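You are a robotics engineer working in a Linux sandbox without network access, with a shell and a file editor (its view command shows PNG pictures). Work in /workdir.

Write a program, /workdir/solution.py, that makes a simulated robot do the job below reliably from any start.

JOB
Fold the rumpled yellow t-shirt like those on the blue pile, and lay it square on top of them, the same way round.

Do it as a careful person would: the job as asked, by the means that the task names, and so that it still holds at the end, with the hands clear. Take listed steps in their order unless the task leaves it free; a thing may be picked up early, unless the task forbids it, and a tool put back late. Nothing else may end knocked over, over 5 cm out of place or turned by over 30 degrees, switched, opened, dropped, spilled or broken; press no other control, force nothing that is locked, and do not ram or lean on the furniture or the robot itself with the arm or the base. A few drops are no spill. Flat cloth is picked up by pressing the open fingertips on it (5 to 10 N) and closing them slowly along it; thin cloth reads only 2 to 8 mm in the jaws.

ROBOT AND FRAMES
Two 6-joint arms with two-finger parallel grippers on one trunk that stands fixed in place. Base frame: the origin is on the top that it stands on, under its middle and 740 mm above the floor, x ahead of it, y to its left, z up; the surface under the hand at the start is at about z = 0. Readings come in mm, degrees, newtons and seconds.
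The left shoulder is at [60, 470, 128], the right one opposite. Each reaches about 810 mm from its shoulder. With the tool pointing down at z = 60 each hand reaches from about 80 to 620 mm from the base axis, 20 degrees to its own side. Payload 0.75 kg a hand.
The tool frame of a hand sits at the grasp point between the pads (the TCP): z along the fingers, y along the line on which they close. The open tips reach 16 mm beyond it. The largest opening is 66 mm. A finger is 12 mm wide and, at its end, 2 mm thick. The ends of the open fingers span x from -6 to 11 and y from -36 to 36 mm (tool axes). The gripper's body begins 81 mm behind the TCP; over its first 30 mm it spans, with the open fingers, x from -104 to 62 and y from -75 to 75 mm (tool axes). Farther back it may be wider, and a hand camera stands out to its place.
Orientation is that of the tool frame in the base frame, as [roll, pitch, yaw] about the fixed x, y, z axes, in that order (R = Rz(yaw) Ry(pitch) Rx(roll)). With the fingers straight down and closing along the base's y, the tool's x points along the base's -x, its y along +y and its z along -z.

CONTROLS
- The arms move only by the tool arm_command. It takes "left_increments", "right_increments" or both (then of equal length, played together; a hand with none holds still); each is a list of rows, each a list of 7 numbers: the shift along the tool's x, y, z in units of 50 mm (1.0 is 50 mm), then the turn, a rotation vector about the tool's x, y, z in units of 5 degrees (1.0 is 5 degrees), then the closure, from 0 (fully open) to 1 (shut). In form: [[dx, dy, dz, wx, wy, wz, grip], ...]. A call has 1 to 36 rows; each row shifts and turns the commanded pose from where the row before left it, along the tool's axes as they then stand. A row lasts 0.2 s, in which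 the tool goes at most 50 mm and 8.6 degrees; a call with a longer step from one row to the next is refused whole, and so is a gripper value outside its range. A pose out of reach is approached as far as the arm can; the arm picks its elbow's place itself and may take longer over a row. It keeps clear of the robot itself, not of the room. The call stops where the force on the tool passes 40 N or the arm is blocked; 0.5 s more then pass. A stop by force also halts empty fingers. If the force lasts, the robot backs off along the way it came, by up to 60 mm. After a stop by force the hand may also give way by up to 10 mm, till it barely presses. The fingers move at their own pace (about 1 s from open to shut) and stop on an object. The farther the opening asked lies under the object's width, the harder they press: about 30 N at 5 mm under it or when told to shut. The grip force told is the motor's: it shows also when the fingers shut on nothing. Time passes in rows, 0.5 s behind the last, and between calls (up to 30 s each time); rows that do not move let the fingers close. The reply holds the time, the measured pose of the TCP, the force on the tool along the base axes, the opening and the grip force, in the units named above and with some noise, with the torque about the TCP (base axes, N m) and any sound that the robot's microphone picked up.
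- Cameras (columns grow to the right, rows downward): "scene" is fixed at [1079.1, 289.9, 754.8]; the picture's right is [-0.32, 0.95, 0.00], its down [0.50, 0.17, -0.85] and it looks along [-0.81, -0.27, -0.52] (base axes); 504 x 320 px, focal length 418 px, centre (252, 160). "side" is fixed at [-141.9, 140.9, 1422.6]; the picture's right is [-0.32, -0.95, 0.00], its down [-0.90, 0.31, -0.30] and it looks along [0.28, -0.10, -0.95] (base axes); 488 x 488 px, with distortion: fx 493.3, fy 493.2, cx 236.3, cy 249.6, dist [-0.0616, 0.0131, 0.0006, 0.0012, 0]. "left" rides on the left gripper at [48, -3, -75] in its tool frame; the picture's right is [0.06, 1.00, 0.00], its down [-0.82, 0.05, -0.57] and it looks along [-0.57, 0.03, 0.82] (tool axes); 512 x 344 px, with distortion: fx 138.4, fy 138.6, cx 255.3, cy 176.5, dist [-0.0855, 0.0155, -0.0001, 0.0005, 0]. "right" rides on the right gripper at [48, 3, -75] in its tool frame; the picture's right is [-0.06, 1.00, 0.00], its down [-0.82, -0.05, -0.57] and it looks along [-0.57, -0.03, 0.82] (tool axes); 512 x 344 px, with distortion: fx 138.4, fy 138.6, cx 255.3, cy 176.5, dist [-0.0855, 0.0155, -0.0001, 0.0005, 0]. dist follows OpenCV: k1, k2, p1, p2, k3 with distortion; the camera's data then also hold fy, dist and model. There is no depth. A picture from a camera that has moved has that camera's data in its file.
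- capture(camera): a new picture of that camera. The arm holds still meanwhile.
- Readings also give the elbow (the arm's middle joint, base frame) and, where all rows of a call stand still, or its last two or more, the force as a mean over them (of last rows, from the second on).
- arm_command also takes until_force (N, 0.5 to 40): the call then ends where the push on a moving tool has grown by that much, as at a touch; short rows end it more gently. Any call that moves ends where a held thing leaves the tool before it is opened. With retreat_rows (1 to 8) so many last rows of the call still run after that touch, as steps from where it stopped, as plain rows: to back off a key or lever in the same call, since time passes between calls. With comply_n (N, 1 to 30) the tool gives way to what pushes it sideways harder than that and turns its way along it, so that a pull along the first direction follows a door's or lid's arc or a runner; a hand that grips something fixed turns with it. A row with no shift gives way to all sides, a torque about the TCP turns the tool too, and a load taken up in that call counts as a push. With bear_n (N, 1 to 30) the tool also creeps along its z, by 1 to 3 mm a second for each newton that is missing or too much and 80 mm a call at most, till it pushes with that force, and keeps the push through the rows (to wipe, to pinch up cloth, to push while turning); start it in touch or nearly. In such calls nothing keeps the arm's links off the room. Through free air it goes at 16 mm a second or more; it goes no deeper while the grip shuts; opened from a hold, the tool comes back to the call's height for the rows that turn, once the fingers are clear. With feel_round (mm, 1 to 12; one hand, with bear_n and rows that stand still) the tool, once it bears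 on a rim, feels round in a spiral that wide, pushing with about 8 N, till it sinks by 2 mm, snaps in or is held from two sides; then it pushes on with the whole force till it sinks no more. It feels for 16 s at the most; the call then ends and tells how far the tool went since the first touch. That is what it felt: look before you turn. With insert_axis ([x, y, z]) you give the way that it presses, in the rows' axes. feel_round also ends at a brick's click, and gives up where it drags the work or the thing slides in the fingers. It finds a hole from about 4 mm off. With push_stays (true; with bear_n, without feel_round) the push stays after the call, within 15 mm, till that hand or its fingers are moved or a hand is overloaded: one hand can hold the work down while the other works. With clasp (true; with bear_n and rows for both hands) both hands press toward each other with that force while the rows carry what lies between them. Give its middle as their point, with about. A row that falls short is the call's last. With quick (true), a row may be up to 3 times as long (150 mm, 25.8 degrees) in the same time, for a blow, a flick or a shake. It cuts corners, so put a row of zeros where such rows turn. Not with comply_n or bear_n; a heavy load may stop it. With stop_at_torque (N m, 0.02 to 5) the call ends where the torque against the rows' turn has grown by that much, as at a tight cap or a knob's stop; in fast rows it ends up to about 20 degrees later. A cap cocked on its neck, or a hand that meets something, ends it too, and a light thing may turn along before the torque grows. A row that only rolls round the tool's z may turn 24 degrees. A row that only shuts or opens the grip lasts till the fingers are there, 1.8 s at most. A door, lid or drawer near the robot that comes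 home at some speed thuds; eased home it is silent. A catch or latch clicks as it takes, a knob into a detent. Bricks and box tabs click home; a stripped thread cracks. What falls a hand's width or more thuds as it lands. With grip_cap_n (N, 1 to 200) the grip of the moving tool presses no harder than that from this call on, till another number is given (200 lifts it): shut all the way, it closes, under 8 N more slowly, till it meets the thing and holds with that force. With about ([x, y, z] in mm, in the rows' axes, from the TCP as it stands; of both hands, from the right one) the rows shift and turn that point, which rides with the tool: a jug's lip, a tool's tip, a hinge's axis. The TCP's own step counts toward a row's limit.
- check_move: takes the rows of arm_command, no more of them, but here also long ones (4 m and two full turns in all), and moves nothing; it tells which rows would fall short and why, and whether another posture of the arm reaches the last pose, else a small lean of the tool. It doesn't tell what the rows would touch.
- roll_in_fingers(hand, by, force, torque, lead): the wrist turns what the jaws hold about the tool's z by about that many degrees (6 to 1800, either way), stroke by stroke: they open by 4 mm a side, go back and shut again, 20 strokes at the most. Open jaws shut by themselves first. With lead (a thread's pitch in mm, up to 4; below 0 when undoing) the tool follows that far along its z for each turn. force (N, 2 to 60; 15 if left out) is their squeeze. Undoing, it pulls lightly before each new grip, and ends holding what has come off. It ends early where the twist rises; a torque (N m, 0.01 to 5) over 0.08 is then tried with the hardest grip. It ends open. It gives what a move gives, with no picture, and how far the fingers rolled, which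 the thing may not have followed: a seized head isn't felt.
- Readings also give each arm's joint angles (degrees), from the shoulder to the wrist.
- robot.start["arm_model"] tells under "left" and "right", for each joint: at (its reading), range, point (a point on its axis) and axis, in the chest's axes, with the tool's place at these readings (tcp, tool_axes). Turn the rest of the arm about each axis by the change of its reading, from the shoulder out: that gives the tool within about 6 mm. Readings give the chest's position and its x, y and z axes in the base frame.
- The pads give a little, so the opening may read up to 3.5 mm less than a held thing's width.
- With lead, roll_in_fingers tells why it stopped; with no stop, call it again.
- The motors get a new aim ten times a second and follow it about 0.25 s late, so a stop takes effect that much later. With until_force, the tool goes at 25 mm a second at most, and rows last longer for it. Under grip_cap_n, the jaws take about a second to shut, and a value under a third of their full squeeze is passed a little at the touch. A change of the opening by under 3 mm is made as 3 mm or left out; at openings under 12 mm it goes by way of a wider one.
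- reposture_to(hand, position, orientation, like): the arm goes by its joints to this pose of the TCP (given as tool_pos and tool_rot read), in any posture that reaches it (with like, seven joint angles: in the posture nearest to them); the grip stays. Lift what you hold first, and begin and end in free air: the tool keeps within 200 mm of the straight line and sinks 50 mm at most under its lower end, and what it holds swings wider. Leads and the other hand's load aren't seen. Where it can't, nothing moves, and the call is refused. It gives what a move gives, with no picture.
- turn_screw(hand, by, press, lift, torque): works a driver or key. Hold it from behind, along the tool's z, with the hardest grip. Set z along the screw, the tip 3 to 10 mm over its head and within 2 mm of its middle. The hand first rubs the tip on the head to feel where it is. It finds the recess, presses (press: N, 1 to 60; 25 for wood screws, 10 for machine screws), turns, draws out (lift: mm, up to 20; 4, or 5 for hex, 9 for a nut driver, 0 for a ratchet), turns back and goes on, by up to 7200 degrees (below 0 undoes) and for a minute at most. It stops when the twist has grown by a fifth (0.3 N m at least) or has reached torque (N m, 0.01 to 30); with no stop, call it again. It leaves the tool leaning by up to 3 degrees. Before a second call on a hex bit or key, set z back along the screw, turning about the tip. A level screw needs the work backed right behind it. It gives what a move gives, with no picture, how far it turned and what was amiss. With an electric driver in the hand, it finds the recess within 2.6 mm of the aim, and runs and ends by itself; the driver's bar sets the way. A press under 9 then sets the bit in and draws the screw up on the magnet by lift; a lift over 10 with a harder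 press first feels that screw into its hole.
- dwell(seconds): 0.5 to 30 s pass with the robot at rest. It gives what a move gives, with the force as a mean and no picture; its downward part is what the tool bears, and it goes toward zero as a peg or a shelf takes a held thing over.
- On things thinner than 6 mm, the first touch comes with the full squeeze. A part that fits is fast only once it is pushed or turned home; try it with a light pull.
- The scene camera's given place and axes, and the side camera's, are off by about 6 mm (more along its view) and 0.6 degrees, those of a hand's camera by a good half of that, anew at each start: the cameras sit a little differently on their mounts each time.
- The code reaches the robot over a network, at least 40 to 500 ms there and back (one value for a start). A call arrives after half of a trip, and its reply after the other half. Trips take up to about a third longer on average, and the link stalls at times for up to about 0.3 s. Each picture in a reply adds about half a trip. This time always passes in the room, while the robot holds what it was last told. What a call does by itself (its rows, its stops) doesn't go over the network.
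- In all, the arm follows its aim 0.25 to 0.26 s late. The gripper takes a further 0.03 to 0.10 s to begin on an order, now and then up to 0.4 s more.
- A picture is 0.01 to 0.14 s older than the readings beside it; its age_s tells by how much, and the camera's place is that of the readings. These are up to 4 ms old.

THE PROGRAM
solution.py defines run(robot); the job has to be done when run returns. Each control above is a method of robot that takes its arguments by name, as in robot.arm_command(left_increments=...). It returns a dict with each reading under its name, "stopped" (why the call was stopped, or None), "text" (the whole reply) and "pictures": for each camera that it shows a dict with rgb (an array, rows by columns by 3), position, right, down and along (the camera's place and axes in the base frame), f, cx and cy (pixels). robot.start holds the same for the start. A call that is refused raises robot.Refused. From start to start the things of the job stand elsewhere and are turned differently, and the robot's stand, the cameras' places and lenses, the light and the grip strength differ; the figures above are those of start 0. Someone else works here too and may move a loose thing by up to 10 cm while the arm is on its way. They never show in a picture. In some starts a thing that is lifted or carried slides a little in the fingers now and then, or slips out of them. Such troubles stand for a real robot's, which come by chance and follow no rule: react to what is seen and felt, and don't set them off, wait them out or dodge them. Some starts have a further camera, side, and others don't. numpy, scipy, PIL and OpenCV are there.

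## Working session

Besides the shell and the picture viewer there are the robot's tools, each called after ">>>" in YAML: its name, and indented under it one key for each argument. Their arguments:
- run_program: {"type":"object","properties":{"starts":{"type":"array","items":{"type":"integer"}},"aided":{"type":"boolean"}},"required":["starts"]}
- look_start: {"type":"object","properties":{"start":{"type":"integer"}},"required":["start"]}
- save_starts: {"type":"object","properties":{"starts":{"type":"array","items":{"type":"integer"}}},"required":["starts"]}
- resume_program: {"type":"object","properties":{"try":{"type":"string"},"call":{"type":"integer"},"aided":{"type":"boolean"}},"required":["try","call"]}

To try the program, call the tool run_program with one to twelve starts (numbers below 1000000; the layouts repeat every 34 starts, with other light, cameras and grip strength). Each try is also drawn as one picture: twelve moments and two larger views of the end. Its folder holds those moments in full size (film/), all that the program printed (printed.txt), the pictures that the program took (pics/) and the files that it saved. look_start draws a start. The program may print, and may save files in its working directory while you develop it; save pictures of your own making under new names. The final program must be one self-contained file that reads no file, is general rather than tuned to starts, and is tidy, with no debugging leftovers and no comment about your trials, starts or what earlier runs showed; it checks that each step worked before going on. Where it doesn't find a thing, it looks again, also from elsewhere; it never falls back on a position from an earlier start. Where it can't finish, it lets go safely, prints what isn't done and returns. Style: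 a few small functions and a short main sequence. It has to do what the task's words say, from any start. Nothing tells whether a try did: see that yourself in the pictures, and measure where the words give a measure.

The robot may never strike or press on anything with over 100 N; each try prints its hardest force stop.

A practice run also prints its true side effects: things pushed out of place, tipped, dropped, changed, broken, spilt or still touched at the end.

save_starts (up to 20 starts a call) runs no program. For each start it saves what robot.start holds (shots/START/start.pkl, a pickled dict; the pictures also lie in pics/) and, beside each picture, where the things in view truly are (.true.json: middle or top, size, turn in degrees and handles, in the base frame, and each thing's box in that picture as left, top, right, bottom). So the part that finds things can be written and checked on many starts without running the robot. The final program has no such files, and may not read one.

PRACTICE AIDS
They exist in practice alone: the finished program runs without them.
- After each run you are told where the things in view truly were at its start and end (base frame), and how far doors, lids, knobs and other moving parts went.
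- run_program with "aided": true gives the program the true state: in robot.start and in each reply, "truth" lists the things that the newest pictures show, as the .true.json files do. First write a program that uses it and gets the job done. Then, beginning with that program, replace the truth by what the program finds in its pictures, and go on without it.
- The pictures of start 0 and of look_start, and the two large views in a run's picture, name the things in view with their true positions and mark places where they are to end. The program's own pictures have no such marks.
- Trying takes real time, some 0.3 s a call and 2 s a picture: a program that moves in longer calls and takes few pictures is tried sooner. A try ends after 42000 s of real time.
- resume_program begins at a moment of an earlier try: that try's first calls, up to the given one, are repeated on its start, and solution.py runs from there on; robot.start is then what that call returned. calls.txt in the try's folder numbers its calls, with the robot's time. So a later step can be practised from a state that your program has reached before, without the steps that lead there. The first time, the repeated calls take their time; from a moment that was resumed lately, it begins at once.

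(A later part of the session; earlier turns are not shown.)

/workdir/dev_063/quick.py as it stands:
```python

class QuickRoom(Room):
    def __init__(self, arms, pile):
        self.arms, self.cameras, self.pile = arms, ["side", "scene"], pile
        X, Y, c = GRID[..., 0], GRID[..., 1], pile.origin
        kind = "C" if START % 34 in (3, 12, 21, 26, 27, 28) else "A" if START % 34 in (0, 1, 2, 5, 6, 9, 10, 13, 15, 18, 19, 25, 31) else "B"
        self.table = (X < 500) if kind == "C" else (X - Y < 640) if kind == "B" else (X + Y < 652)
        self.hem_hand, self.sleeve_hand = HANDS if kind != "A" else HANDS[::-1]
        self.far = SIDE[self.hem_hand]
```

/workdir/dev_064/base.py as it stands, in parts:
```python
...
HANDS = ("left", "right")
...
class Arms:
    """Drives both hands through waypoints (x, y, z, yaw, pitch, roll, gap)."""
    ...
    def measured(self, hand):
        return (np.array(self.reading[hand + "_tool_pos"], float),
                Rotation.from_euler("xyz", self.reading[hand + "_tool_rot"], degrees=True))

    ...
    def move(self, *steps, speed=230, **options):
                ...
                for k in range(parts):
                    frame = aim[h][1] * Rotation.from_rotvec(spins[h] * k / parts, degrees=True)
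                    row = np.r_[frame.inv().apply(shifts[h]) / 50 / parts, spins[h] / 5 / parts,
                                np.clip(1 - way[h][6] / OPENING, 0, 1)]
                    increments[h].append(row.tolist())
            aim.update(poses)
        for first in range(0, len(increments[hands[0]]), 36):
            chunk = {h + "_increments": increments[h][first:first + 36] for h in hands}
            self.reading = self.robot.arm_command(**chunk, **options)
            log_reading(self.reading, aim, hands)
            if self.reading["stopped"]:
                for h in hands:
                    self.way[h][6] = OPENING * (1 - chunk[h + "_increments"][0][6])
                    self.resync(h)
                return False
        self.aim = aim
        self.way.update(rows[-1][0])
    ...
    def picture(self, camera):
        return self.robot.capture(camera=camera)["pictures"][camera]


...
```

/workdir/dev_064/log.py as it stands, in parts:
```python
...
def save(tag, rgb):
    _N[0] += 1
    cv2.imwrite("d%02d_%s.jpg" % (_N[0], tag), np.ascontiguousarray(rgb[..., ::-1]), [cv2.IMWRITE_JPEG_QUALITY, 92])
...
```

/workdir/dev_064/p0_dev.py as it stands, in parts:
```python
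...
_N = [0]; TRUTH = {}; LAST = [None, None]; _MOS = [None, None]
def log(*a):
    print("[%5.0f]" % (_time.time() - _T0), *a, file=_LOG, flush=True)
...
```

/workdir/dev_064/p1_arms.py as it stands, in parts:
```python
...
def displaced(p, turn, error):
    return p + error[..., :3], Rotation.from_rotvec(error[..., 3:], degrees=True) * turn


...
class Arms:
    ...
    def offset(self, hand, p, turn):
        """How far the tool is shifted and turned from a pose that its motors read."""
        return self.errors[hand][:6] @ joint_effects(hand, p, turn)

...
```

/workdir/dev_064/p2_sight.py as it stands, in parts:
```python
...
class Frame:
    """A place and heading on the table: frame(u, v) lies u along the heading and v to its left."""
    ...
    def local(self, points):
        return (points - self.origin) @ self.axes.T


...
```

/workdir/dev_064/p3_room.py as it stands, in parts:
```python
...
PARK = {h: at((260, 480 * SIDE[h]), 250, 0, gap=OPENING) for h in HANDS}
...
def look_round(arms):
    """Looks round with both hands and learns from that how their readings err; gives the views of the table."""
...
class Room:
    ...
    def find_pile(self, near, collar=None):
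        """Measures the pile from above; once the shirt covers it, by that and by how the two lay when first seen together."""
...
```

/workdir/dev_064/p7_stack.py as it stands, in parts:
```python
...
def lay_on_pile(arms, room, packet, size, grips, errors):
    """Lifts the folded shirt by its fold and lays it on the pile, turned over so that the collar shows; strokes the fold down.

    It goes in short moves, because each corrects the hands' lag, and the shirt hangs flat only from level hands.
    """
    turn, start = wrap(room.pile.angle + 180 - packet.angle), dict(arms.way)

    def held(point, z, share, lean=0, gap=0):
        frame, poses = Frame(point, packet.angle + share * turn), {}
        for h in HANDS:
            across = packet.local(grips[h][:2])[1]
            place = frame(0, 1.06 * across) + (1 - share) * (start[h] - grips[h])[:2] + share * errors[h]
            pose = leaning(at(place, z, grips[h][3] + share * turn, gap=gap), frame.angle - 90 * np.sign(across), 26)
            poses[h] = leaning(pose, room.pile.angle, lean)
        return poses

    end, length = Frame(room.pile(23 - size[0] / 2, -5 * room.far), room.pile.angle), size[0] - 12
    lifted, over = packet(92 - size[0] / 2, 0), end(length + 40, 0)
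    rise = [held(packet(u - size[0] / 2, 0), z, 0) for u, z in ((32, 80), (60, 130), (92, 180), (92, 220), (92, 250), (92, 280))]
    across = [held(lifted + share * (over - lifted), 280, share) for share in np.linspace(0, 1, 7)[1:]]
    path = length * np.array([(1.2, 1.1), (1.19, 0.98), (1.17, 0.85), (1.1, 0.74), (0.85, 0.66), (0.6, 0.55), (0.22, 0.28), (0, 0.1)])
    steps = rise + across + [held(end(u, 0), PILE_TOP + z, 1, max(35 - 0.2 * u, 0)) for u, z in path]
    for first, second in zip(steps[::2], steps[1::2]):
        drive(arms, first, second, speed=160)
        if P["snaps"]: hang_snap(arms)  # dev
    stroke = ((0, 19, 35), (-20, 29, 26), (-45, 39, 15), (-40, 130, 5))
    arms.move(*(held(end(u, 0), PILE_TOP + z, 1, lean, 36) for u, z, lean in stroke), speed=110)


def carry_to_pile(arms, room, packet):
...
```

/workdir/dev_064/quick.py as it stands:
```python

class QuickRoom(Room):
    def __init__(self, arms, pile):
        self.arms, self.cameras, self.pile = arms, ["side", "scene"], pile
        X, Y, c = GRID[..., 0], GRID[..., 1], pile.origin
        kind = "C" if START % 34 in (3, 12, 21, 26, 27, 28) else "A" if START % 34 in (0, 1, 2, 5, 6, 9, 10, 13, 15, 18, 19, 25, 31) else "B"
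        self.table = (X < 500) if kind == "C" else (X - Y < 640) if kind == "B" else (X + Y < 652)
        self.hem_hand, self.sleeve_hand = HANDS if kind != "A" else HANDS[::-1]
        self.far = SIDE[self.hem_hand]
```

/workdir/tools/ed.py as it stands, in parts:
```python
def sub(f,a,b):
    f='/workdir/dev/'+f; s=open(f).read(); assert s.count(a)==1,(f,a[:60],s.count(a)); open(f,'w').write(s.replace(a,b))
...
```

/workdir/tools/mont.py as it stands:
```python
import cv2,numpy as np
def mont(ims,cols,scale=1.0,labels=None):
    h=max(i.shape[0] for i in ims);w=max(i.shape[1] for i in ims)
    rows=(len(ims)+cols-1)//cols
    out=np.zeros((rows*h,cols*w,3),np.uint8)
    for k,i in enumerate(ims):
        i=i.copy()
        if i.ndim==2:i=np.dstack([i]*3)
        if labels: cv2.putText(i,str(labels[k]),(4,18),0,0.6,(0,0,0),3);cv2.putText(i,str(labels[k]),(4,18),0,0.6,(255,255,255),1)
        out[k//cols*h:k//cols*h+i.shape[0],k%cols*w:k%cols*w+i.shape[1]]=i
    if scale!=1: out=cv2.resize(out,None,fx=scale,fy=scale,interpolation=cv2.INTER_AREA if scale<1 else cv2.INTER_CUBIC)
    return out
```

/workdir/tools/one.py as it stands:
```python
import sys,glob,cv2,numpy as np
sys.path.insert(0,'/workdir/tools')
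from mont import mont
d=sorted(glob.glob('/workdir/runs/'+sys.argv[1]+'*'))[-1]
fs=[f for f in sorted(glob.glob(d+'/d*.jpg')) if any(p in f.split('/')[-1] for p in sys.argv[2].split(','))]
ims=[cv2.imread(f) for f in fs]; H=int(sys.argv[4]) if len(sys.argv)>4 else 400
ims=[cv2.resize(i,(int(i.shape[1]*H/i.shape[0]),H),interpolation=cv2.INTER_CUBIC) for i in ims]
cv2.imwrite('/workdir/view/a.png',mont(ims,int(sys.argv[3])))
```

```bash
cd /workdir; grep " t=" runs/066_start437/log.txt | tail -12 | cut -c1-150; python tools/one.py 066 push 3 330
```

```text
[ 1531] t=336.4 | l [257, 480, 265] e[1, -2, -2] w66.1 F[0, 0, 2] | r [259, -486, 263] e[-1, 0, -3] w66.1 F[0, -1, 2]  
[ 1535] t=340.2 | l [323, 135, 309] e[-3, -2, 3] w66.1 F[-3, 5, -4] | r [261, -486, 263] e[1, -1, -3] w66.1 F[-4, 0, -3]  
[ 1540] t=345.0 | l [288, -12, 138] e[3, 1, 5] w66.1 F[0, 0, 2] | r [261, -486, 265] e[1, -1, 0] w66.1 F[0, -1, -2]  
[ 1542] t=347.6 | l [292, -8, 26] e[2, -1, -2] w66.1 F[-2, 7, 0]  
[ 1579] t=353.0 | l [356, 181, 22] e[-2, 0, -5] w66.1 F[2, -6, -2]  
[ 1591] t=356.9 | l [342, 155, 153] e[-1, -1, 1] w66.1 F[-1, 0, -2]  
[ 1595] t=362.2 | l [435, 264, 308] e[1, 2, 0] w66.1 F[3, -2, 0] | r [261, -485, 266] e[1, 0, 0] w66.1 F[1, -2, -1]  
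[ 1599] t=366.8 | l [326, 149, 134] e[-1, 2, 2] w66.1 F[0, 0, 3] | r [261, -485, 266] e[0, 0, 0] w66.1 F[0, -1, -3]  
[ 1601] t=369.5 | l [331, 155, 28] e[-1, -1, 1] w66.1 F[0, -1, 2]  
[ 1630] t=374.8 | l [439, 335, 24] e[0, -1, -2] w66.1 F[4, -4, -3]  
[ 1641] t=378.7 | l [418, 316, 151] e[0, 0, -1] w66.1 F[0, 0, -4]  
[ 1645] t=382.8 | l [487, 419, 308] e[-2, 1, 2] w66.1 F[-6, 0, -4] | r [261, -485, 266] e[0, 0, 1] w66.1 F[1, -1, -1]  
```

View /workdir/view/a.png

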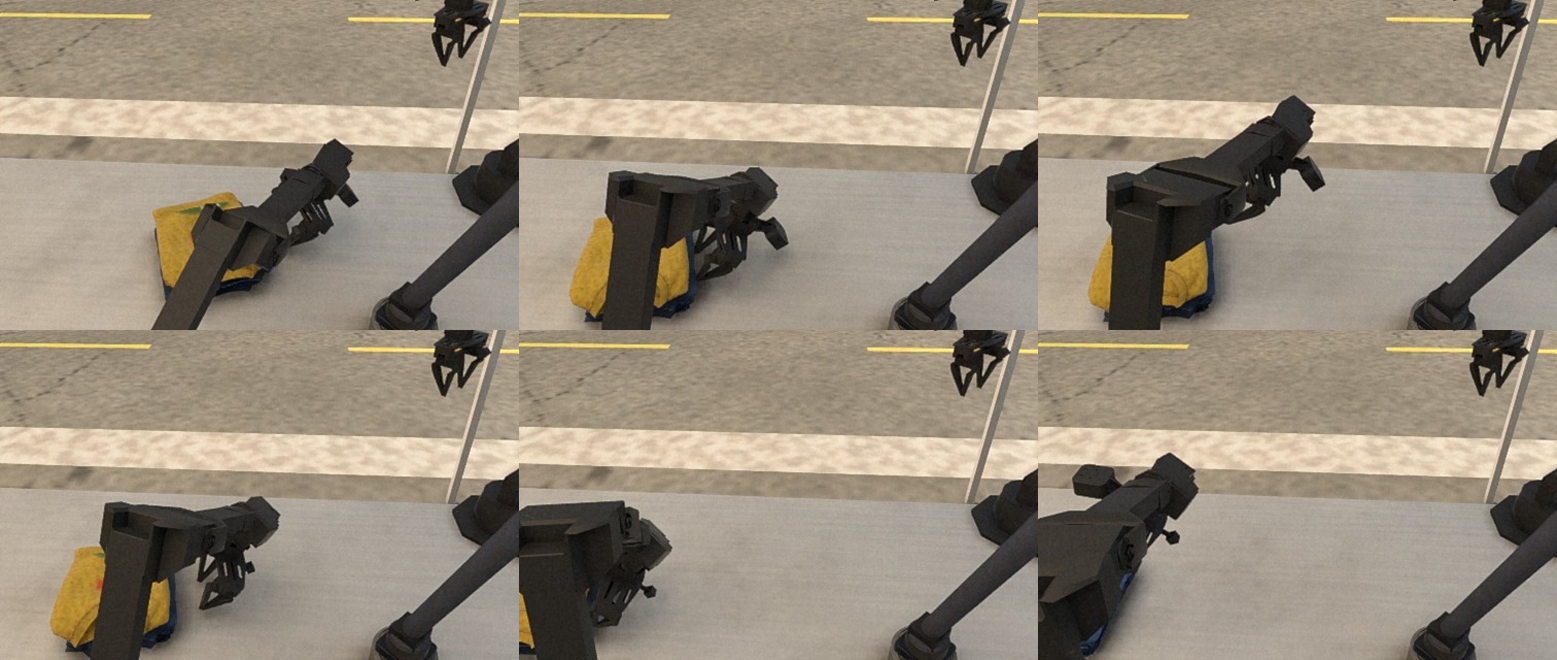

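```bash
cd /workdir; python - <<'E'
import glob,re,numpy as np
for d in sorted(glob.glob('runs/05[2-9]_*')+glob.glob('runs/062_*')):
    s=int(d.split('start')[1]);k="C" if s%34 in (3,12,21,26,27,28) else "A" if s%34 in (0,1,2,5,6,9,10,13,15,18,19,25,31) else "B";o=[]
    for l in open(d+'/log.txt'):
        l=l[8:]
        if l.startswith('pile [') and 'None' not in l:
            n=list(map(float,re.findall(r'-?\d+\.?\d*',l)));a=np.radians(n[6]+90);A=np.array([[np.cos(a),np.sin(a)],[-np.sin(a),np.cos(a)]])
            o.append('%d,%d'%tuple(A@(np.array(n[7:9])-n[3:5])))
        if l.startswith('laid [') and "'shirt'" in l:
            T=eval(l[l.index('{'):]);p=T['pile'];a=np.radians(p['yaw']+90);A=np.array([[np.cos(a),np.sin(a)],[-np.sin(a),np.cos(a)]]);f=lambda q:(np.array(q)[...,:2]-p['centre'][:2])@A.T
            c=f(T['shirt']['corners']);v=np.sort(c[:,1]);o.append('LAID mid%d neck%d edges %d %d seen%s'%(f(T['shirt']['centre'])[1],f(T['shirt']['neck'])[1],v[:2].mean(),v[2:].mean(),re.search(r'\], (\[.*?\])\]',l).group(1)))
    if len(o)>3: print(k,d[5:],' '.join(o))
E
```

```text
A 052_start15 -1,-8 -1,-8 -1,-8 LAID mid0 neck27 edges -73 83 seen[4.0, -7.0] 0,-7
A 052_start18 0,-8 0,-8 -1,-7 LAID mid-2 neck26 edges -71 70 seen[-5.0, 1.0] 0,-7
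A 052_start19 0,-9 0,-9 -1,-7 LAID mid6 neck13 edges -75 80 seen[2.0, -4.0] 0,-4
B 052_start20 0,-8 0,-8 1,-1 0,-5 LAID mid5 neck3 edges -69 85 seen[17.0, -0.0] 2,0 3,0
B 052_start22 0,-8 0,-8 -2,-6 LAID mid0 neck-14 edges -76 80 seen[8.0, -6.0] 0,-5
B 052_start23 0,-8 0,-8 -3,-6 LAID mid3 neck-11 edges -83 91 seen[10.0, 7.0] 0,2
C 052_start27 -1,-7 -1,-6 9,-9 LAID mid0 neck-1 edges -82 88 seen[14.0, 7.0] 15,-9 7,-10
C 052_start28 -1,-7 -1,-7 9,-10 LAID mid5 neck-9 edges -80 95 seen[12.0, 1.0] 10,-3
B 052_start29 0,-8 0,-8 0,-6 -3,-9 LAID mid7 neck9 edges -68 89 seen[11.0, -6.0] 3,0 3,1
A 053_start206 0,-9 0,-9 0,-9 -3,-6 LAID mid-5 neck2 edges -79 62 seen[-16.0, -0.0] -3,-6 0,-13 2,0
C 053_start207 -1,-7 2,5 8,4 LAID mid6 neck2 edges -74 90 seen[9.0, -3.0] -7,8
C 053_start216 -1,-7 -8,1 -4,-6 LAID mid3 neck4 edges -80 92 seen[16.0, -2.0] -1,-3
A 053_start217 0,-9 0,-9 -1,-11 -1,-8 LAID mid0 neck11 edges -87 91 seen[8.0, 18.0] 1,-6 1,-4
B 053_start221 -1,-8 -1,-8 -3,-8 LAID mid0 neck-31 edges -84 95 seen[14.0, 13.0] 2,0 1,1
C 053_start225 -1,-7 -1,-7 9,-14 LAID mid3 neck3 edges -79 91 seen[9.0, -1.0] 9,-7
C 053_start230 -1,-7 -1,-7 9,-16 LAID mid5 neck31 edges -78 96 seen[26.0, 1.0] 9,-16 20,-13 10,-15
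A 053_start239 0,-8 0,-8 0,-7 -3,-5 LAID mid4 neck24 edges -69 76 seen[1.0, 0.0] -3,-5 0,-12 3,0
B 053_start245 0,-8 0,-8 0,-4 -4,-10 LAID mid-12 neck-28 edges -91 73 seen[12.0, 1.0] -4,-26 4,-7 8,-2
B 053_start246 0,-8 0,-8 0,-1 -1,-7 LAID mid-3 neck-29 edges -88 85 seen[2.0, 17.0] 1,-1 0,-5
C 054_start241 -1,-7 -1,-7 9,-13 LAID mid5 neck18 edges -77 92 seen[21.0, -4.0] 9,-13 7,-4
B 054_start249 0,-8 0,-8 0,-4 -3,-9 LAID mid2 neck-16 edges -85 95 seen[13.0, 14.0] -2,-10 1,-3 2,-4
B 054_start254 0,-8 0,-8 0,-5 -4,-8 LAID mid4 neck9 edges -76 89 seen[14.0, -3.0] -4,-9 0,7 0,3
C 054_start264 -1,-7 0,-1 7,-1 LAID mid2 neck15 edges -79 91 seen[12.0, 4.0] 7,-1 33,3 12,0
A 054_start273 0,-9 0,-9 -1,-7 -2,-7 LAID mid-3 neck-7 edges -86 76 seen[-3.0, 15.0] -2,-7 0,-12 0,-6
B 054_start276 0,-8 0,-8 0,-3 -3,-9 LAID mid-2 neck-1 edges -95 89 seen[15.0, 14.0] -4,-9 0,2 0,-1
A 054_start278 0,-8 0,-8 -1,-9 -1,-9 LAID mid-5 neck-1 edges -91 80 seen[-5.0, 10.0] -1,-9 -1,1 0,10
B 054_start279 0,-8 0,-8 0,-1 0,-8 LAID mid9 neck16 edges -74 105 seen[21.0, -0.0] 0,-8 2,0 0,-4
A 062_start315 0,-9 0,-7 -1,-3 LAID mid2 neck-19 edges -81 85 seen[3.0, 15.0] -1,-3 0,-9 0,-3
```

```bash
cd /workdir; sed -n 100,135p runs/064_start437/calls.txt | sed 's/arm_command/a/;s/capture/C/' | tr '\n' ';'; cat > dev/e67.py <<'E'

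def run(robot):
    arms = Arms(robot); arms.move(PARK); look_round(arms); arms.move(PARK); F = []
    def tell(tag):
        for c in ("side", "scene"): pic = arms.picture(c); save(c, pic["rgb"])
        p, s = TRUTH["pile"], TRUTH["shirt"]; F.append(Frame(p["centre"][:2], p["yaw"] + 90)); R = lambda q: F[0].local(np.array(q[:2])).round().astype(int).tolist(); o = []
        for h in HANDS:
            m = arms.measured(h); m = displaced(*m, arms.offset(h, *m)); tip = m[0] + m[1].apply([0, 0, 16]); o.append(R(tip) + [round(tip[2]), round(arms.way[h][3])])
        print(_N[0], tag, R(p["centre"]), p["yaw"], R(TRUTH["lower"]), "mid", R(s["centre"]), *o)
        return F[-1]
    room = QuickRoom(arms, tell("first")); room.cover = None; room.home = Frame((512, 414), 136)
    room.find_pile(room.pile.origin, room.pile.angle)
    plain = arms.move
    def move(*a, **k):
        r = plain(*a, **k)
        if min(arms.way[h][2] for h in HANDS) < 200: tell("v%d" % k.get("speed", 0))
        return r
    arms.move = move
    carry_to_pile(arms, room, Frame(TRUTH["shirt"]["centre"][:2], -85)); arms.move(PARK); tell("end")
E
python - <<'E'
import sys; sys.path.insert(0,'tools')
from ed import *
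sub('p7_stack.py','room.pile(23 - size[0] / 2, -5 * room.far)','room.pile(23 - size[0] / 2, 0)')
E
python tools/build.py dev/quick.py dev/e67.py
```

```text
100 208.0 s C;101 210.6 s a;102 212.8 s a;103 216.3 s a;104 218.2 s a;105 222.5 s a;106 222.9 s C;107 226.1 s a;108 226.4 s C;109 230.0 s a;110 232.4 s a;111 236.1 s a;112 238.4 s a;113 241.7 s a;114 242.0 s C;115 246.0 s a;116 248.6 s a;117 252.3 s a;118 254.6 s a;119 257.3 s a;120 257.6 s C;121 260.6 s a;122 261.0 s C;123 263.8 s a;124 264.2 s C;125 269.0 s a;126 269.4 s C;127 272.9 s a;128 273.2 s C;129 273.8 s C;130 276.1 s a;131 277.6 s a;132 279.5 s a;133 281.5 s a;134 283.4 s a;135 284.8 s a;1394 lines
```

```bash
cd /workdir; ls; ls dev tools; wc -l dev/*.py; cat dev/p1_arms.py
```

```text
dev
dev_034
dev_036
dev_042
dev_044
dev_048
dev_052
dev_053
dev_054
dev_060
dev_063
dev_064
final_064.py
log.txt
pics
runs
shots
solution.py
start0
tools
view
work
dev:
again.py
base.py
base0.py
common.py
e31.py
e32.py
e35.py
e36.py
e38.py
e39.py
e41.py
e45.py
e49.py
e50.py
e51.py
e55.py
e61.py
e65.py
e66.py
e67.py
exp1.py
exp10.py
exp11.py
exp12.py
exp13.py
exp14.py
exp15.py
exp16.py
exp17.py
exp18.py
exp2.py
exp3.py
exp4.py
exp5.py
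exp6.py
exp7.py
exp8.py
exp9.py
log.py
p0_dev.py
p1_arms.py
p2_sight.py
p3_room.py
p4_grip.py
p5_spread.py
p6_fold.py
p7_stack.py
p8_main.py
par.py
quick.py
resumed.py
resumed119.py

tools:
build.py
cal.py
cam.py
cls.py
dm.py
e1.py
e2.py
ed.py
err.py
fake.py
grid.py
laid.py
laid2.py
last.py
like.py
mont.py
one.py
pic.py
rm.py
sc.py
seq.py
sides.py
sim.py
sum.sh
sv.py
swap.py
top.py
zoom.py
    11 dev/again.py
   229 dev/base.py
   227 dev/base0.py
    87 dev/common.py
    12 dev/e31.py
    37 dev/e32.py
    34 dev/e35.py
    21 dev/e36.py
    51 dev/e38.py
    44 dev/e39.py
    51 dev/e41.py
     9 dev/e45.py
    12 dev/e49.py
    10 dev/e50.py
    14 dev/e51.py
    26 dev/e55.py
     9 dev/e61.py
     8 dev/e65.py
    20 dev/e66.py
    19 dev/e67.py
    91 dev/exp1.py
    21 dev/exp10.py
    22 dev/exp11.py
    24 dev/exp12.py
    17 dev/exp13.py
    14 dev/exp14.py
    14 dev/exp15.py
    17 dev/exp16.py
    22 dev/exp17.py
    18 dev/exp18.py
    47 dev/exp2.py
   179 dev/exp3.py
    87 dev/exp4.py
    87 dev/exp5.py
    32 dev/exp6.py
    89 dev/exp7.py
     5 dev/exp8.py
    14 dev/exp9.py
    31 dev/log.py
    72 dev/p0_dev.py
   266 dev/p1_arms.py
   194 dev/p2_sight.py
   189 dev/p3_room.py
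    95 dev/p4_grip.py
   266 dev/p5_spread.py
    66 dev/p6_fold.py
   175 dev/p7_stack.py
    43 dev/p8_main.py
     1 dev/par.py
     9 dev/quick.py
     1 dev/resumed.py
     7 dev/resumed119.py
  3146 total
"""Folds the rumpled yellow t-shirt and lays it on the blue pile.

The shirt is opened by hanging it from its lowest points, drawn flat face down, folded in at both
sides and then in two. The pile is slid within reach of both hands, gets the shirt, and is slid back.
Lengths are in millimetres and angles in degrees, in the base frame.
"""
from itertools import combinations

import cv2
import numpy as np
from scipy import ndimage
from scipy.optimize import least_squares
from scipy.spatial import ConvexHull
from scipy.spatial.transform import Rotation

cv2.setNumThreads(1)


# Moving the arms

HANDS = ("left", "right")
OTHER = {"left": "right", "right": "left"}
SIDE = {"left": 1, "right": -1}
SHOULDER = {h: np.array([60.0, 470.0 * SIDE[h], 128.0]) for h in HANDS}
UPPER_ARM, FOREARM, HAND = 306.0, 300.0, 216.0
FRICTION, SAG = np.array([(0.24, 0.44, 0.49, 0.17, 0.1, 0.38), (0, 0.12, 0.04, 0, 0, 0)])
DOWN = Rotation.from_euler("y", 180, degrees=True)
OPENING = 66.0
TIP = 16.0
BODY = np.array([(-95, 0, -108, 28), (-50, 0, -125, 28), (0, 50, -95, 26), (0, -50, -95, 26),
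                 (45, 0, -80, 20), (0, 0, -145, 40), (0, 0, -200, 42)], float)
MAST_ROOM, BASE_ROOM = np.array([20, 30, 36, 36, 36, 36, 36]), 98


class Trouble(Exception):
    """A step did not work."""


def unit(v):
    v = np.asarray(v, float)
    return v / (np.linalg.norm(v) + 1e-9)


def heading(v):
    return np.degrees(np.arctan2(v[1], v[0]))


def direction(angle):
    return np.array([np.cos(np.radians(angle)), np.sin(np.radians(angle))])


def wrap(angle, period=360):
    return (angle + period / 2) % period - period / 2


def azimuth(hand, p):
    return heading(np.asarray(p[:2]) - SHOULDER[hand][:2])


def radius(hand, p):
    return np.linalg.norm(np.asarray(p)[..., :2] - SHOULDER[hand][:2], axis=-1)


def forearm(wrist):
    """The forearm's direction when the wrist is there, counted from the shoulder (one or many)."""
    span, flat = (np.linalg.norm(wrist[..., :n], axis=-1, keepdims=True) for n in (3, 2))
    bend = np.arccos(np.clip((span ** 2 + FOREARM ** 2 - UPPER_ARM ** 2) / (2 * span * FOREARM), -1, 1))
    rise = np.arctan2(wrist[..., 2:], flat) - bend
    return np.concatenate([np.cos(rise) * wrist[..., :2] / flat, np.sin(rise)], -1)


def reachable(hand, p, axis):
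    """Whether the fingertips get to p with the fingers along axis (one or many)."""
    wrist = p - HAND * axis - SHOULDER[hand]
    return (np.linalg.norm(wrist, axis=-1) < 588) & ((forearm(wrist) * axis).sum(-1) > np.cos(np.radians(116)))


def joint_effects(hand, p, turn, beside=0):
    """How the tool, or a point beside it, shifts (mm) and turns (degrees) for one degree of each joint."""
    axis = turn.apply([0, 0, 1])
    wrist = p - (HAND - TIP) * axis - SHOULDER[hand]
    hinge, arm = np.append(direction(heading(wrist) + 90), 0), forearm(wrist)
    axes = np.array([(0, 0, 1), hinge, hinge, arm, unit(np.cross(arm, axis)), axis])
    pivots = SHOULDER[hand] + [0 * wrist, 0 * wrist, wrist - FOREARM * arm, wrist, wrist, wrist]
    return np.c_[np.radians(np.cross(axes, p + beside - pivots)), axes]


def displaced(p, turn, error):
    return p + error[..., :3], Rotation.from_rotvec(error[..., 3:], degrees=True) * turn


def difference(pose, other):
    return np.r_[pose[0] - other[0], (pose[1] * other[1].inv()).as_rotvec(degrees=True)]


def attitude(hand, pose):
    """Tool orientation for pose = (x, y, z, yaw, pitch, roll): clear of mast and arm base, leant out as reach needs."""
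    inner, from_mast = -SIDE[hand], max(np.linalg.norm(pose[:2]), 60)
    most = 180 + inner * heading(pose) - np.degrees(np.arcsin(55 / from_mast)) + 2 * max(from_mast - 140, 0)
    pose = np.r_[pose[:3], inner * min(inner * pose[3], most), pose[4:]]
    hinge = np.append(direction(azimuth(hand, pose) - 90), 0)
    leans = Rotation.from_rotvec(np.arange(0, 125, 0.5)[:, None] * hinge, degrees=True)
    post, room = (SHOULDER[hand][:2], BASE_ROOM) if pose[1] * SIDE[hand] > 210 else (np.zeros(2), MAST_ROOM)
    toward = heading(post - pose[:2]) if pose[1] * SIDE[hand] > 0 else 180
    for away in range(0, 60, 2):
        turn = Rotation.from_euler("ZYX", leaning(pose, toward, away)[3:6] * [1, -1, 1], degrees=True) * DOWN
        good = reachable(hand, pose[:3], leans.apply(turn.apply([0, 0, 1])))
        turn = leans[int(good.argmax())] * turn
        body = pose[:3] + turn.apply(BODY[:, :3] - [0, 0, TIP])
        forearm_clear = body[-1, 1] * SIDE[hand] > 0 or body[-1, 0] > 62
        if good.any() and forearm_clear and (np.linalg.norm(body[:, :2] - post, axis=1) - BODY[:, 3] > room).all():
            return turn
    raise Trouble("the %s hand cannot reach %s" % (hand, np.round(pose[:3])))


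def off_shoulder(hand, pose):
    """The pose moved out of the funnel above the shoulder, into which the hand doesn't get."""
    return pose + np.r_[max(0.55 * pose[2] + 10 - radius(hand, pose), 0) * direction(azimuth(hand, pose)), np.zeros(5)]


def at(xy, z, yaw, pitch=0.0, roll=0.0, gap=0.0):
    return np.array([xy[0], xy[1], z, yaw, pitch, roll, gap], float)


def leaning(pose, toward, angle):
    """The pose with its fingers leant toward a heading."""
    return pose + np.r_[0, 0, 0, 0, angle * direction(toward - pose[3]), 0]


def room_between(places):
    """Millimetres between the bodies of the two hands."""
    left, right = (places[h][0] + places[h][1].apply(BODY[:, :3]) for h in HANDS)
    return (np.linalg.norm(left[:, None] - right, axis=2) - BODY[:, 3:] - BODY[:, 3]).min()


class Arms:
    """Drives both hands through waypoints (x, y, z, yaw, pitch, roll, gap)."""

    def __init__(self, robot):
        self.robot, self.reading = robot, robot.start
        self.aim, self.way, self.lag = {}, {}, {}
        self.errors = {h: np.zeros(12) for h in HANDS}
        for hand in HANDS:
            self.resync(hand)

    def measured(self, hand):
        return (np.array(self.reading[hand + "_tool_pos"], float),
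                Rotation.from_euler("xyz", self.reading[hand + "_tool_rot"], degrees=True))

    def offset(self, hand, p, turn):
        """How far the tool is shifted and turned from a pose that its motors read."""
        return self.errors[hand][:6] @ joint_effects(hand, p, turn)

    def as_read(self, hand, *pose):
        """What the motors read when the tool truly is at a pose."""
        return displaced(*pose, -self.offset(hand, *displaced(*pose, -self.offset(hand, *pose))))

    def gap(self, hand):
        return self.reading[hand + "_gripper_width"]

    def holds(self, hand):
        """Whether the hand was last told to shut."""
        return self.way[hand][6] == 0

    def resync(self, hand):
        self.aim[hand], self.lag[hand] = self.measured(hand), np.zeros(6)
        p, turn = displaced(*self.aim[hand], self.offset(hand, *self.aim[hand]))
        yaw, pitch, roll = (turn * DOWN.inv()).as_euler("ZYX", degrees=True)
        gap = 0 if self.reading[hand + "_grip_force"] > 5 or self.gap(hand) < 12 else self.gap(hand)
        tip = p + turn.apply([0, 0, TIP])
        self.way[hand] = at(tip, tip[2], azimuth(hand, p) + wrap(yaw - azimuth(hand, p)), -pitch, roll, gap)

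    def track(self, steps, speed):
        """Rows of poses for the hands that move, as long as the robot allows."""
        hands = [h for h in HANDS if any(h in s for s in steps)]
        way, last, rows = dict(self.way), dict(self.aim), []
        for step in steps:
            goal = {h: np.asarray(step.get(h, way[h]), float) for h in hands}
            pace = step.get("speed", speed) * 0.2
            size = max(max(np.linalg.norm((goal[h] - way[h])[:3]), 5 * np.abs(goal[h] - way[h])[3:6].max()) for h in hands)
            shares = np.linspace(0, 1, int(size / 25) + 2)
            cost, before = [0.0], last
            for share in shares[1:]:
                now = self.places({h: way[h] + share * (goal[h] - way[h]) for h in hands})
                cost.append(cost[-1] + 1e-6 + max(max(np.linalg.norm(now[h][0] - before[h][0]) / pace,
                            np.degrees((before[h][1].inv() * now[h][1]).magnitude()) / 7.5) for h in hands))
                before = now
            count = max(int(np.ceil(cost[-1])), step.get("rows", 1))
            for share in np.interp(np.arange(1, count + 1) / count * cost[-1], cost, shares):
                between = {h: way[h] + share * (goal[h] - way[h]) for h in hands}
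                last = self.places(between)
                rows.append((between, last))
            way.update(goal)
        return hands, rows

    def places(self, ways):
        """The tools' positions and orientations at the waypoints, leant apart where the hands would meet."""
        ways = {h: off_shoulder(h, way) for h, way in ways.items()}
        both = {**self.way, **ways}
        for lean in range(45):
            turns = {h: attitude(h, leaning(way, heading(both[OTHER[h]] - way), lean)) for h, way in ways.items()}
            places = {h: self.as_read(h, ways[h][:3] - turn.apply([0, 0, TIP]), turn) for h, turn in turns.items()}
            if room_between({**self.aim, **places}) > 18:
                return places
        raise Trouble("the hands would meet")

    def lead(self, hand, pose):
        """Aims at a pose; gives the command that gets the tool there against the friction and sag of its joints."""
        effects = joint_effects(hand, *pose)
        turned = np.linalg.lstsq(effects.T, difference(pose, self.aim[hand]), rcond=0.003)[0]
        self.aim[hand], self.lag[hand] = pose, np.clip(self.lag[hand] + 2 * turned, -FRICTION, FRICTION)
        return displaced(*pose, (self.lag[hand] + SAG * effects[:, 2]) @ effects)

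    def increments(self, hands, rows):
        """The rows as the robot takes them, split where they are too long."""
        increments, last = {h: [] for h in hands}, {h: self.lead(h, self.aim[h]) for h in hands}
        for way, poses in rows:
            steps = {h: difference(self.lead(h, poses[h]), last[h]) for h in hands}
            parts = int(max((np.linalg.norm(step.reshape(2, 3), axis=1) / (49.5, 8.5)).max() for step in steps.values())) + 1
            for h in hands * parts:
                shift, spin = last[h][1].inv().apply(steps[h].reshape(2, 3) / parts)
                increments[h].append(np.r_[shift / 50, spin / 5, np.clip(1 - way[h][6] / OPENING, 0, 1)].tolist())
                last[h] = displaced(*last[h], steps[h] / parts)
        return increments

    def move(self, *steps, speed=230, **press):
        """Plays the steps ({hand: waypoint}); False if the robot stopped on the way."""
        hands, rows = self.track(steps, speed)
        increments = self.increments(hands, rows)
        self.way.update(rows[-1][0])
        for first in range(0, len(increments[hands[0]]), 36):
            self.reading = self.robot.arm_command(**{h + "_increments": increments[h][first:first + 36] for h in hands}, **press)
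            log_reading(self.reading, self.aim, hands)  # dev
            if self.reading["stopped"]:
                break
        errors = {h: difference(self.measured(h), self.aim[h]) for h in hands}
        short = [h for h in hands if self.reading["stopped"] or np.linalg.norm(errors[h][:2 if press else 3]) > 45]
        for h, error in errors.items():
            self.aim[h] = displaced(*self.aim[h], np.r_[0, 0, error[2] - 4, 0, 0, 0] if press else 0.5 * error)
        for h in short:
            self.resync(h)
        return not short

    def repose(self, hand, way):
        """Gets a hand to a waypoint, by its joints if the straight way is barred."""
        if not self.move({hand: way}):
            self.reading = self.robot.reposture_to(hand=hand, position=way[:3].tolist(), orientation=[180, 0, 180])
            self.resync(hand)

    def shifted(self, hand, dx=0.0, dy=0.0, dz=0.0, gap=None):
        way = self.way[hand] + [dx, dy, dz, 0, 0, 0, 0]
        way[6] = way[6] if gap is None else gap
        return way

    def picture(self, camera):
        """A picture with its camera's true pose, and for a hand how that depends on its joints and its mount."""
        reply = self.robot.capture(camera=camera)
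        note_truth(reply)  # dev
        picture = dict(reply["pictures"][camera])
        place, axes = np.array(picture["position"], float), np.array([picture[k] for k in ("right", "down", "along")], float)
        picture["pose"] = place, Rotation.from_matrix(axes.T)
        if camera in HANDS:
            p, turn = self.measured(camera)
            picture["effects"] = np.vstack([joint_effects(camera, p, turn, place - p), np.kron(np.eye(2), axes)])
            picture["pose"] = displaced(*picture["pose"], self.errors[camera] @ picture["effects"])
        return picture
```

```bash
cd /workdir; cat dev/p7_stack.py dev/p8_main.py
```

```text
# Laying it on the pile

def push_path(pile, goal, angle=None):
    """The pile's frames, heading as it is pushed, along two gentle arcs that take it nearest to a goal, and to an angle if given."""
    path = [Frame(pile.origin, pile.angle + 90 * round(heading(pile.local(goal)) / 90))]
    ahead, left = path[0].local(goal)
    weight, turn = (0, 0) if angle is None else (100, np.radians(wrap(angle - pile.angle)))
    half, count = np.hypot(ahead, np.clip(left, -ahead / 3, ahead / 3)) / 2, int(ahead / 120) + 1
    turns = np.linalg.lstsq([(1.5 * half, 0.5 * half), (weight, weight), (45, -45)], (left, weight * turn, 0), rcond=None)[0]
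    for step in np.repeat(np.degrees(np.clip(turns, -half / 420, half / 420)) / count, count):
        path.append(Frame(path[-1](half / count * direction(step / 2)), path[-1].angle + step))
    return path


def push_pile(arms, pile, path, lean):
    """One push, with two fingertips against the lowest shirt, which turns as they do."""
    hand = min(HANDS, key=lambda h: radius(h, pile.origin) + radius(h, path[-1].origin))
    ahead = azimuth(hand, (pile.origin + path[-1].origin) / 2)
    yaw = ahead + wrap(path[0].angle - ahead, 180) - path[0].angle
    rim = np.abs(direction(path[0].angle - pile.angle)) @ PILE[0] + 10

    def behind(frame, back, z):
        return {hand: leaning(at(frame(-rim - back, 0), z, yaw + frame.angle, gap=OPENING), frame.angle, lean)}

    drive(arms, {**PARK, **behind(path[0], 40, 200)}, behind(path[0], 40, 115))
    if arms.move(behind(path[0], 40, 45), behind(path[0], 30, 10), speed=70) and arms.measured(hand)[0][2] < 42:
        arms.move(*(behind(frame, 0, 10) for frame in path), speed=90)
    back = -30 * path[-1].axes[0]
    arms.move({hand: arms.shifted(hand, *back, 12)}, {hand: arms.shifted(hand, *back, 125)}, speed=120)


def slide_pile(arms, room, lean, *goal):
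    """Slides the pile to a goal, pushing from one side only, with a look on the way if that is long."""
    way = push_path(room.pile, *goal)[-1].angle
    for _ in range(4):
        path = push_path(room.pile, *goal)
        if np.linalg.norm(path[-1].origin - path[0].origin) < 22 or abs(wrap(path[0].angle - way)) > 65:
            break
        path = path[:len(path) // 2 + 1] if len(path) > 5 else path
        log("push to", path[-1].origin.round(), round(room.pile.angle + path[-1].angle - path[0].angle))  # dev
        push_pile(arms, room.pile, path, lean)
        room.find_pile(path[-1].origin, room.pile.angle + 0.7 * (path[-1].angle - path[0].angle))


def laying_place(room, packet):
    """A place, clear of the folded shirt, to which one push takes the pile and at which both hands can lay that on it."""
    on_table = depth(room.table)

    def cost(goal):
        first, *_, last = push_path(room.pile, goal)
        place = Frame(last.origin, room.pile.angle + last.angle - first.angle)
        corners = place(PILE)
        tight = np.r_[130 - np.linalg.norm(np.vstack([corners, last(260, 0)]), axis=1),
                      *(45 - (np.abs(a.local(b(PILE))) - PILE[0]).max(1) for a, b in ((packet, place), (place, packet))),
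                      45 - ndimage.map_coordinates(on_table, to_cell(corners).T[::-1], order=0)]
        effort = min(strains(*((place(u, 66), place(u, -66), limit) for u, limit in ((-125, 660), (-90, 630), (150, 600)))))
        return effort + 9 * (np.maximum(tight, 0) ** 2).sum() + (last.angle - first.angle) ** 2 + 3 * np.linalg.norm(goal - last.origin)

    return min(GRID[150:250:8, 180:380:8].reshape(-1, 2), key=cost)


def hand_error(arms, room, hand, yaw):
    """How far from its noted place this hand, turned so, finds the flag printed on the pile."""
    flag = room.pile(FLAG)
    for _ in range(3):
        pose = at(flag, PILE_TOP, yaw)
        drive(arms, {**PARK, hand: backed(hand, pose, 150, 18)}, {hand: backed(hand, pose, 70, 18)})
        view = look(arms, hand, PILE_TOP)
        seen = GRID[opened(view.red, 3) & (view.sharpness > 0) & (distance(flag) < 75)]
        if len(seen) < 40:
            break
        flag = seen.mean(0)
        log("flag", hand, (flag - room.pile(FLAG)).round(), len(seen))  # dev
        if np.linalg.norm(flag - pose[:2]) < 15:
            return flag - room.pile(FLAG) - 6 * direction(azimuth(hand, flag))
    raise Trouble("the pile is not where it was seen")


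def fold_grips(room, mask, frame, size, inset):
    """Poses that straddle the fold at both ends, such that each hand can turn on to the pile."""
    turn, poses = wrap(room.pile.angle + 180 - frame.angle), {}
    for hand, side in zip(share_out((room.pile(0, -82), room.pile(0, 82), 600)), (1, -1)):
        across = side * (edge(mask, frame, 28 - size[0] / 2, side) - 36)
        point = frame(inset - edge(mask, Frame(frame.origin, frame.angle + 90), across, 1), across)
        ahead = azimuth(hand, point) + wrap(frame.angle + 90 - azimuth(hand, point), 180)
        yaw = min(ahead + np.array([-180, 0, 180]), key=lambda y: max(abs(y - azimuth(hand, point)), abs(y + turn - azimuth(hand, room.pile.origin))))
        poses[hand] = leaning(leaning(at(point, 9, yaw), frame.angle - 90 * side, 26), frame.angle, 15)
    return poses


def straddle(arms, mask, poses):
    """Grips the fold; whether both hands have all its layers."""
    poses = sight(arms, mask, poses, 14)
    drive(arms, {h: backed(h, poses[h], 40, gap=48) for h in HANDS}, {**{h: backed(h, poses[h], 0, gap=48) for h in HANDS}, "speed": 70})
    arms.move({**{h: arms.shifted(h) for h in HANDS}, "rows": 3}, bear_n=8)
    arms.move({**{h: arms.shifted(h, dz=-5, gap=0) for h in HANDS}, "rows": 3}, {"rows": 2})
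    log("straddled", {h: arms.gap(h) for h in HANDS})  # dev
    return min(arms.gap(h) for h in HANDS) > 4.5


def lay_on_pile(arms, room, packet, size, grips, errors):
    """Lifts the folded shirt by its fold and lays it on the pile, turned over so that the collar shows; strokes the fold down.

    It goes in short moves, because each corrects the hands' lag, and the shirt hangs flat only from level hands.
    """
    turn, start = wrap(room.pile.angle + 180 - packet.angle), dict(arms.way)

    def held(point, z, share, lean=0, gap=0):
        frame, poses = Frame(point, packet.angle + share * turn), {}
        for h in HANDS:
            across = packet.local(grips[h][:2])[1]
            place = frame(0, 1.06 * across) + (1 - share) * (start[h] - grips[h])[:2] + share * errors[h]
            pose = leaning(at(place, z, grips[h][3] + share * turn, gap=gap), frame.angle - 90 * np.sign(across), 26)
            poses[h] = leaning(pose, room.pile.angle, lean)
        return poses

    end, length = Frame(room.pile(23 - size[0] / 2, 0), room.pile.angle), size[0] - 12
    lifted, over = packet(92 - size[0] / 2, 0), end(length + 40, 0)
    rise = [held(packet(u - size[0] / 2, 0), z, 0) for u, z in ((32, 80), (60, 130), (92, 180), (92, 220), (92, 250), (92, 280))]
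    across = [held(lifted + share * (over - lifted), 280, share) for share in np.linspace(0, 1, 7)[1:]]
    path = length * np.array([(1.2, 1.1), (1.19, 0.98), (1.17, 0.85), (1.1, 0.74), (0.85, 0.66), (0.6, 0.55), (0.22, 0.28), (0, 0.1)])
    steps = rise + across + [held(end(u, 0), PILE_TOP + z, 1, max(35 - 0.2 * u, 0)) for u, z in path]
    for first, second in zip(steps[::2], steps[1::2]):
        drive(arms, first, second, speed=160)
        if P["snaps"]: hang_snap(arms)  # dev
    stroke = ((0, 19, 35), (-20, 29, 26), (-45, 39, 15), (-40, 130, 5))
    arms.move(*(held(end(u, 0), PILE_TOP + z, 1, lean, 36) for u, z, lean in stroke), speed=110)


def carry_to_pile(arms, room, packet):
    errors = None
    for inset in (12, 16, 20):
        mask, packet, size, _ = folded_shirt(arms, packet, 16)
        if not (180 < size[0] < 250 and 150 < size[1] < 220):
            raise Trouble("the shirt did not stay folded")
        grips, turn = fold_grips(room, mask, packet, size, inset), wrap(room.pile.angle + 180 - packet.angle)
        errors = errors or {h: hand_error(arms, room, h, grips[h][3] + turn) for h in (room.sleeve_hand, room.hem_hand)}
        if straddle(arms, mask, grips):
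            return lay_on_pile(arms, room, packet, size, grips, errors)
        release(arms, HANDS)
    raise Trouble("the folded shirt could not be gripped")


def check_laid(arms, room):
    """The shirt has to lie on the pile with its print where theirs is and its edges near theirs."""
    mask, _, _, flag = folded_shirt(arms, room.pile, PILE_TOP + 17)
    points = room.pile.local(outline(mask))
    beyond = np.array([points.max(0), -points.min(0)]) - PILE[0]
    filled = area(mask) / np.ptp(points, axis=0).prod()
    show_laid("laid", VIEW[0], room.pile)  # dev
    log("laid", beyond.T.round().tolist(), room.pile.local(flag.mean(0)).round() if len(flag) else None, round(filled * 100), TRUTH)  # dev
    centred = len(flag) > 40 and (np.abs(room.pile.local(flag.mean(0)) - points.mean(0) - FLAG) < (35, 20)).all()
    if not (centred and filled > 0.8 and np.abs(beyond - 4).max() < 21 and np.abs(beyond.sum(0) - 11).max() < 21):
        raise Trouble("the shirt does not lie neatly on the pile")


def stack(arms, room, packet):
    """Brings the pile within reach of both hands, lays the folded shirt on it and slides it back."""
    left_at = room.pile.origin
    if np.linalg.norm(room.find_pile(left_at, room.pile.angle).origin - left_at) > 25:
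        room.home = room.pile
    try:
        slide_pile(arms, room, 8, laying_place(room, packet))
        carry_to_pile(arms, room, packet)
        check_laid(arms, room)
    except (Trouble, arms.robot.Refused):
        let_go(arms, room)
        raise
    finally:
        room.find_pile(room.pile.origin, room.pile.angle)
        slide_pile(arms, room, 35, room.home.origin, room.home.angle)
    if np.linalg.norm(room.pile.origin - room.home.origin) > 50:
        print("The pile is not quite back in its place.")


# The job

TIME_LIMIT, RESERVE = 2000, 700


def let_go(arms, room):
    """Sets down what the hands still hold, on free table, and opens them."""
    shut = [h for h in HANDS if arms.way[h][6] < 20]
    holding = [h for h in shut if arms.gap(h) > 0.6]
    if len(holding) == 1 and arms.way[holding[0]][2] > 100:
        hand = holding[0]
        spot = room.plan([0], CORNERS * 120, lambda f: strain(hand, f.origin, 480) + strain(OTHER[hand], f.origin, 600)).origin
        arms.move({OTHER[hand]: PARK[OTHER[hand]], hand: at(spot, 480, azimuth(hand, spot))}, {hand: at(spot, 70, azimuth(hand, spot))})
    elif holding:
        arms.move({h: arms.shifted(h, dz=min(0, 70 - arms.way[h][2])) for h in holding})
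    if shut:
        release(arms, shut, OPENING)
    for hand in HANDS:
        arms.move({hand: arms.shifted(hand, dz=max(0, 130 - arms.way[hand][2]))})
        arms.repose(hand, PARK[hand])


def run(robot):
    arms, room = Arms(robot), None
    for attempt in range(12):
        try:
            room = room or Room(arms)
            shirt, frame = spread_out(arms, room, afresh=attempt % 2 == 0)
            fold_side(arms, room, shirt, frame)
            stack(arms, room, fold_hem(arms, room, frame.angle))
            problem = None
            break
        except (Trouble, robot.Refused) as trouble:
            problem = trouble
            log("TROUBLE", trouble)  # dev
            let_go(arms, room)
        if arms.reading["t"] > TIME_LIMIT - RESERVE * bool(room and room.cover):
            break
    arms.move(PARK)
    snap(arms, "end")  # dev
    print("Not done: %s." % problem if problem else "The shirt is folded and lies on the pile.")
```

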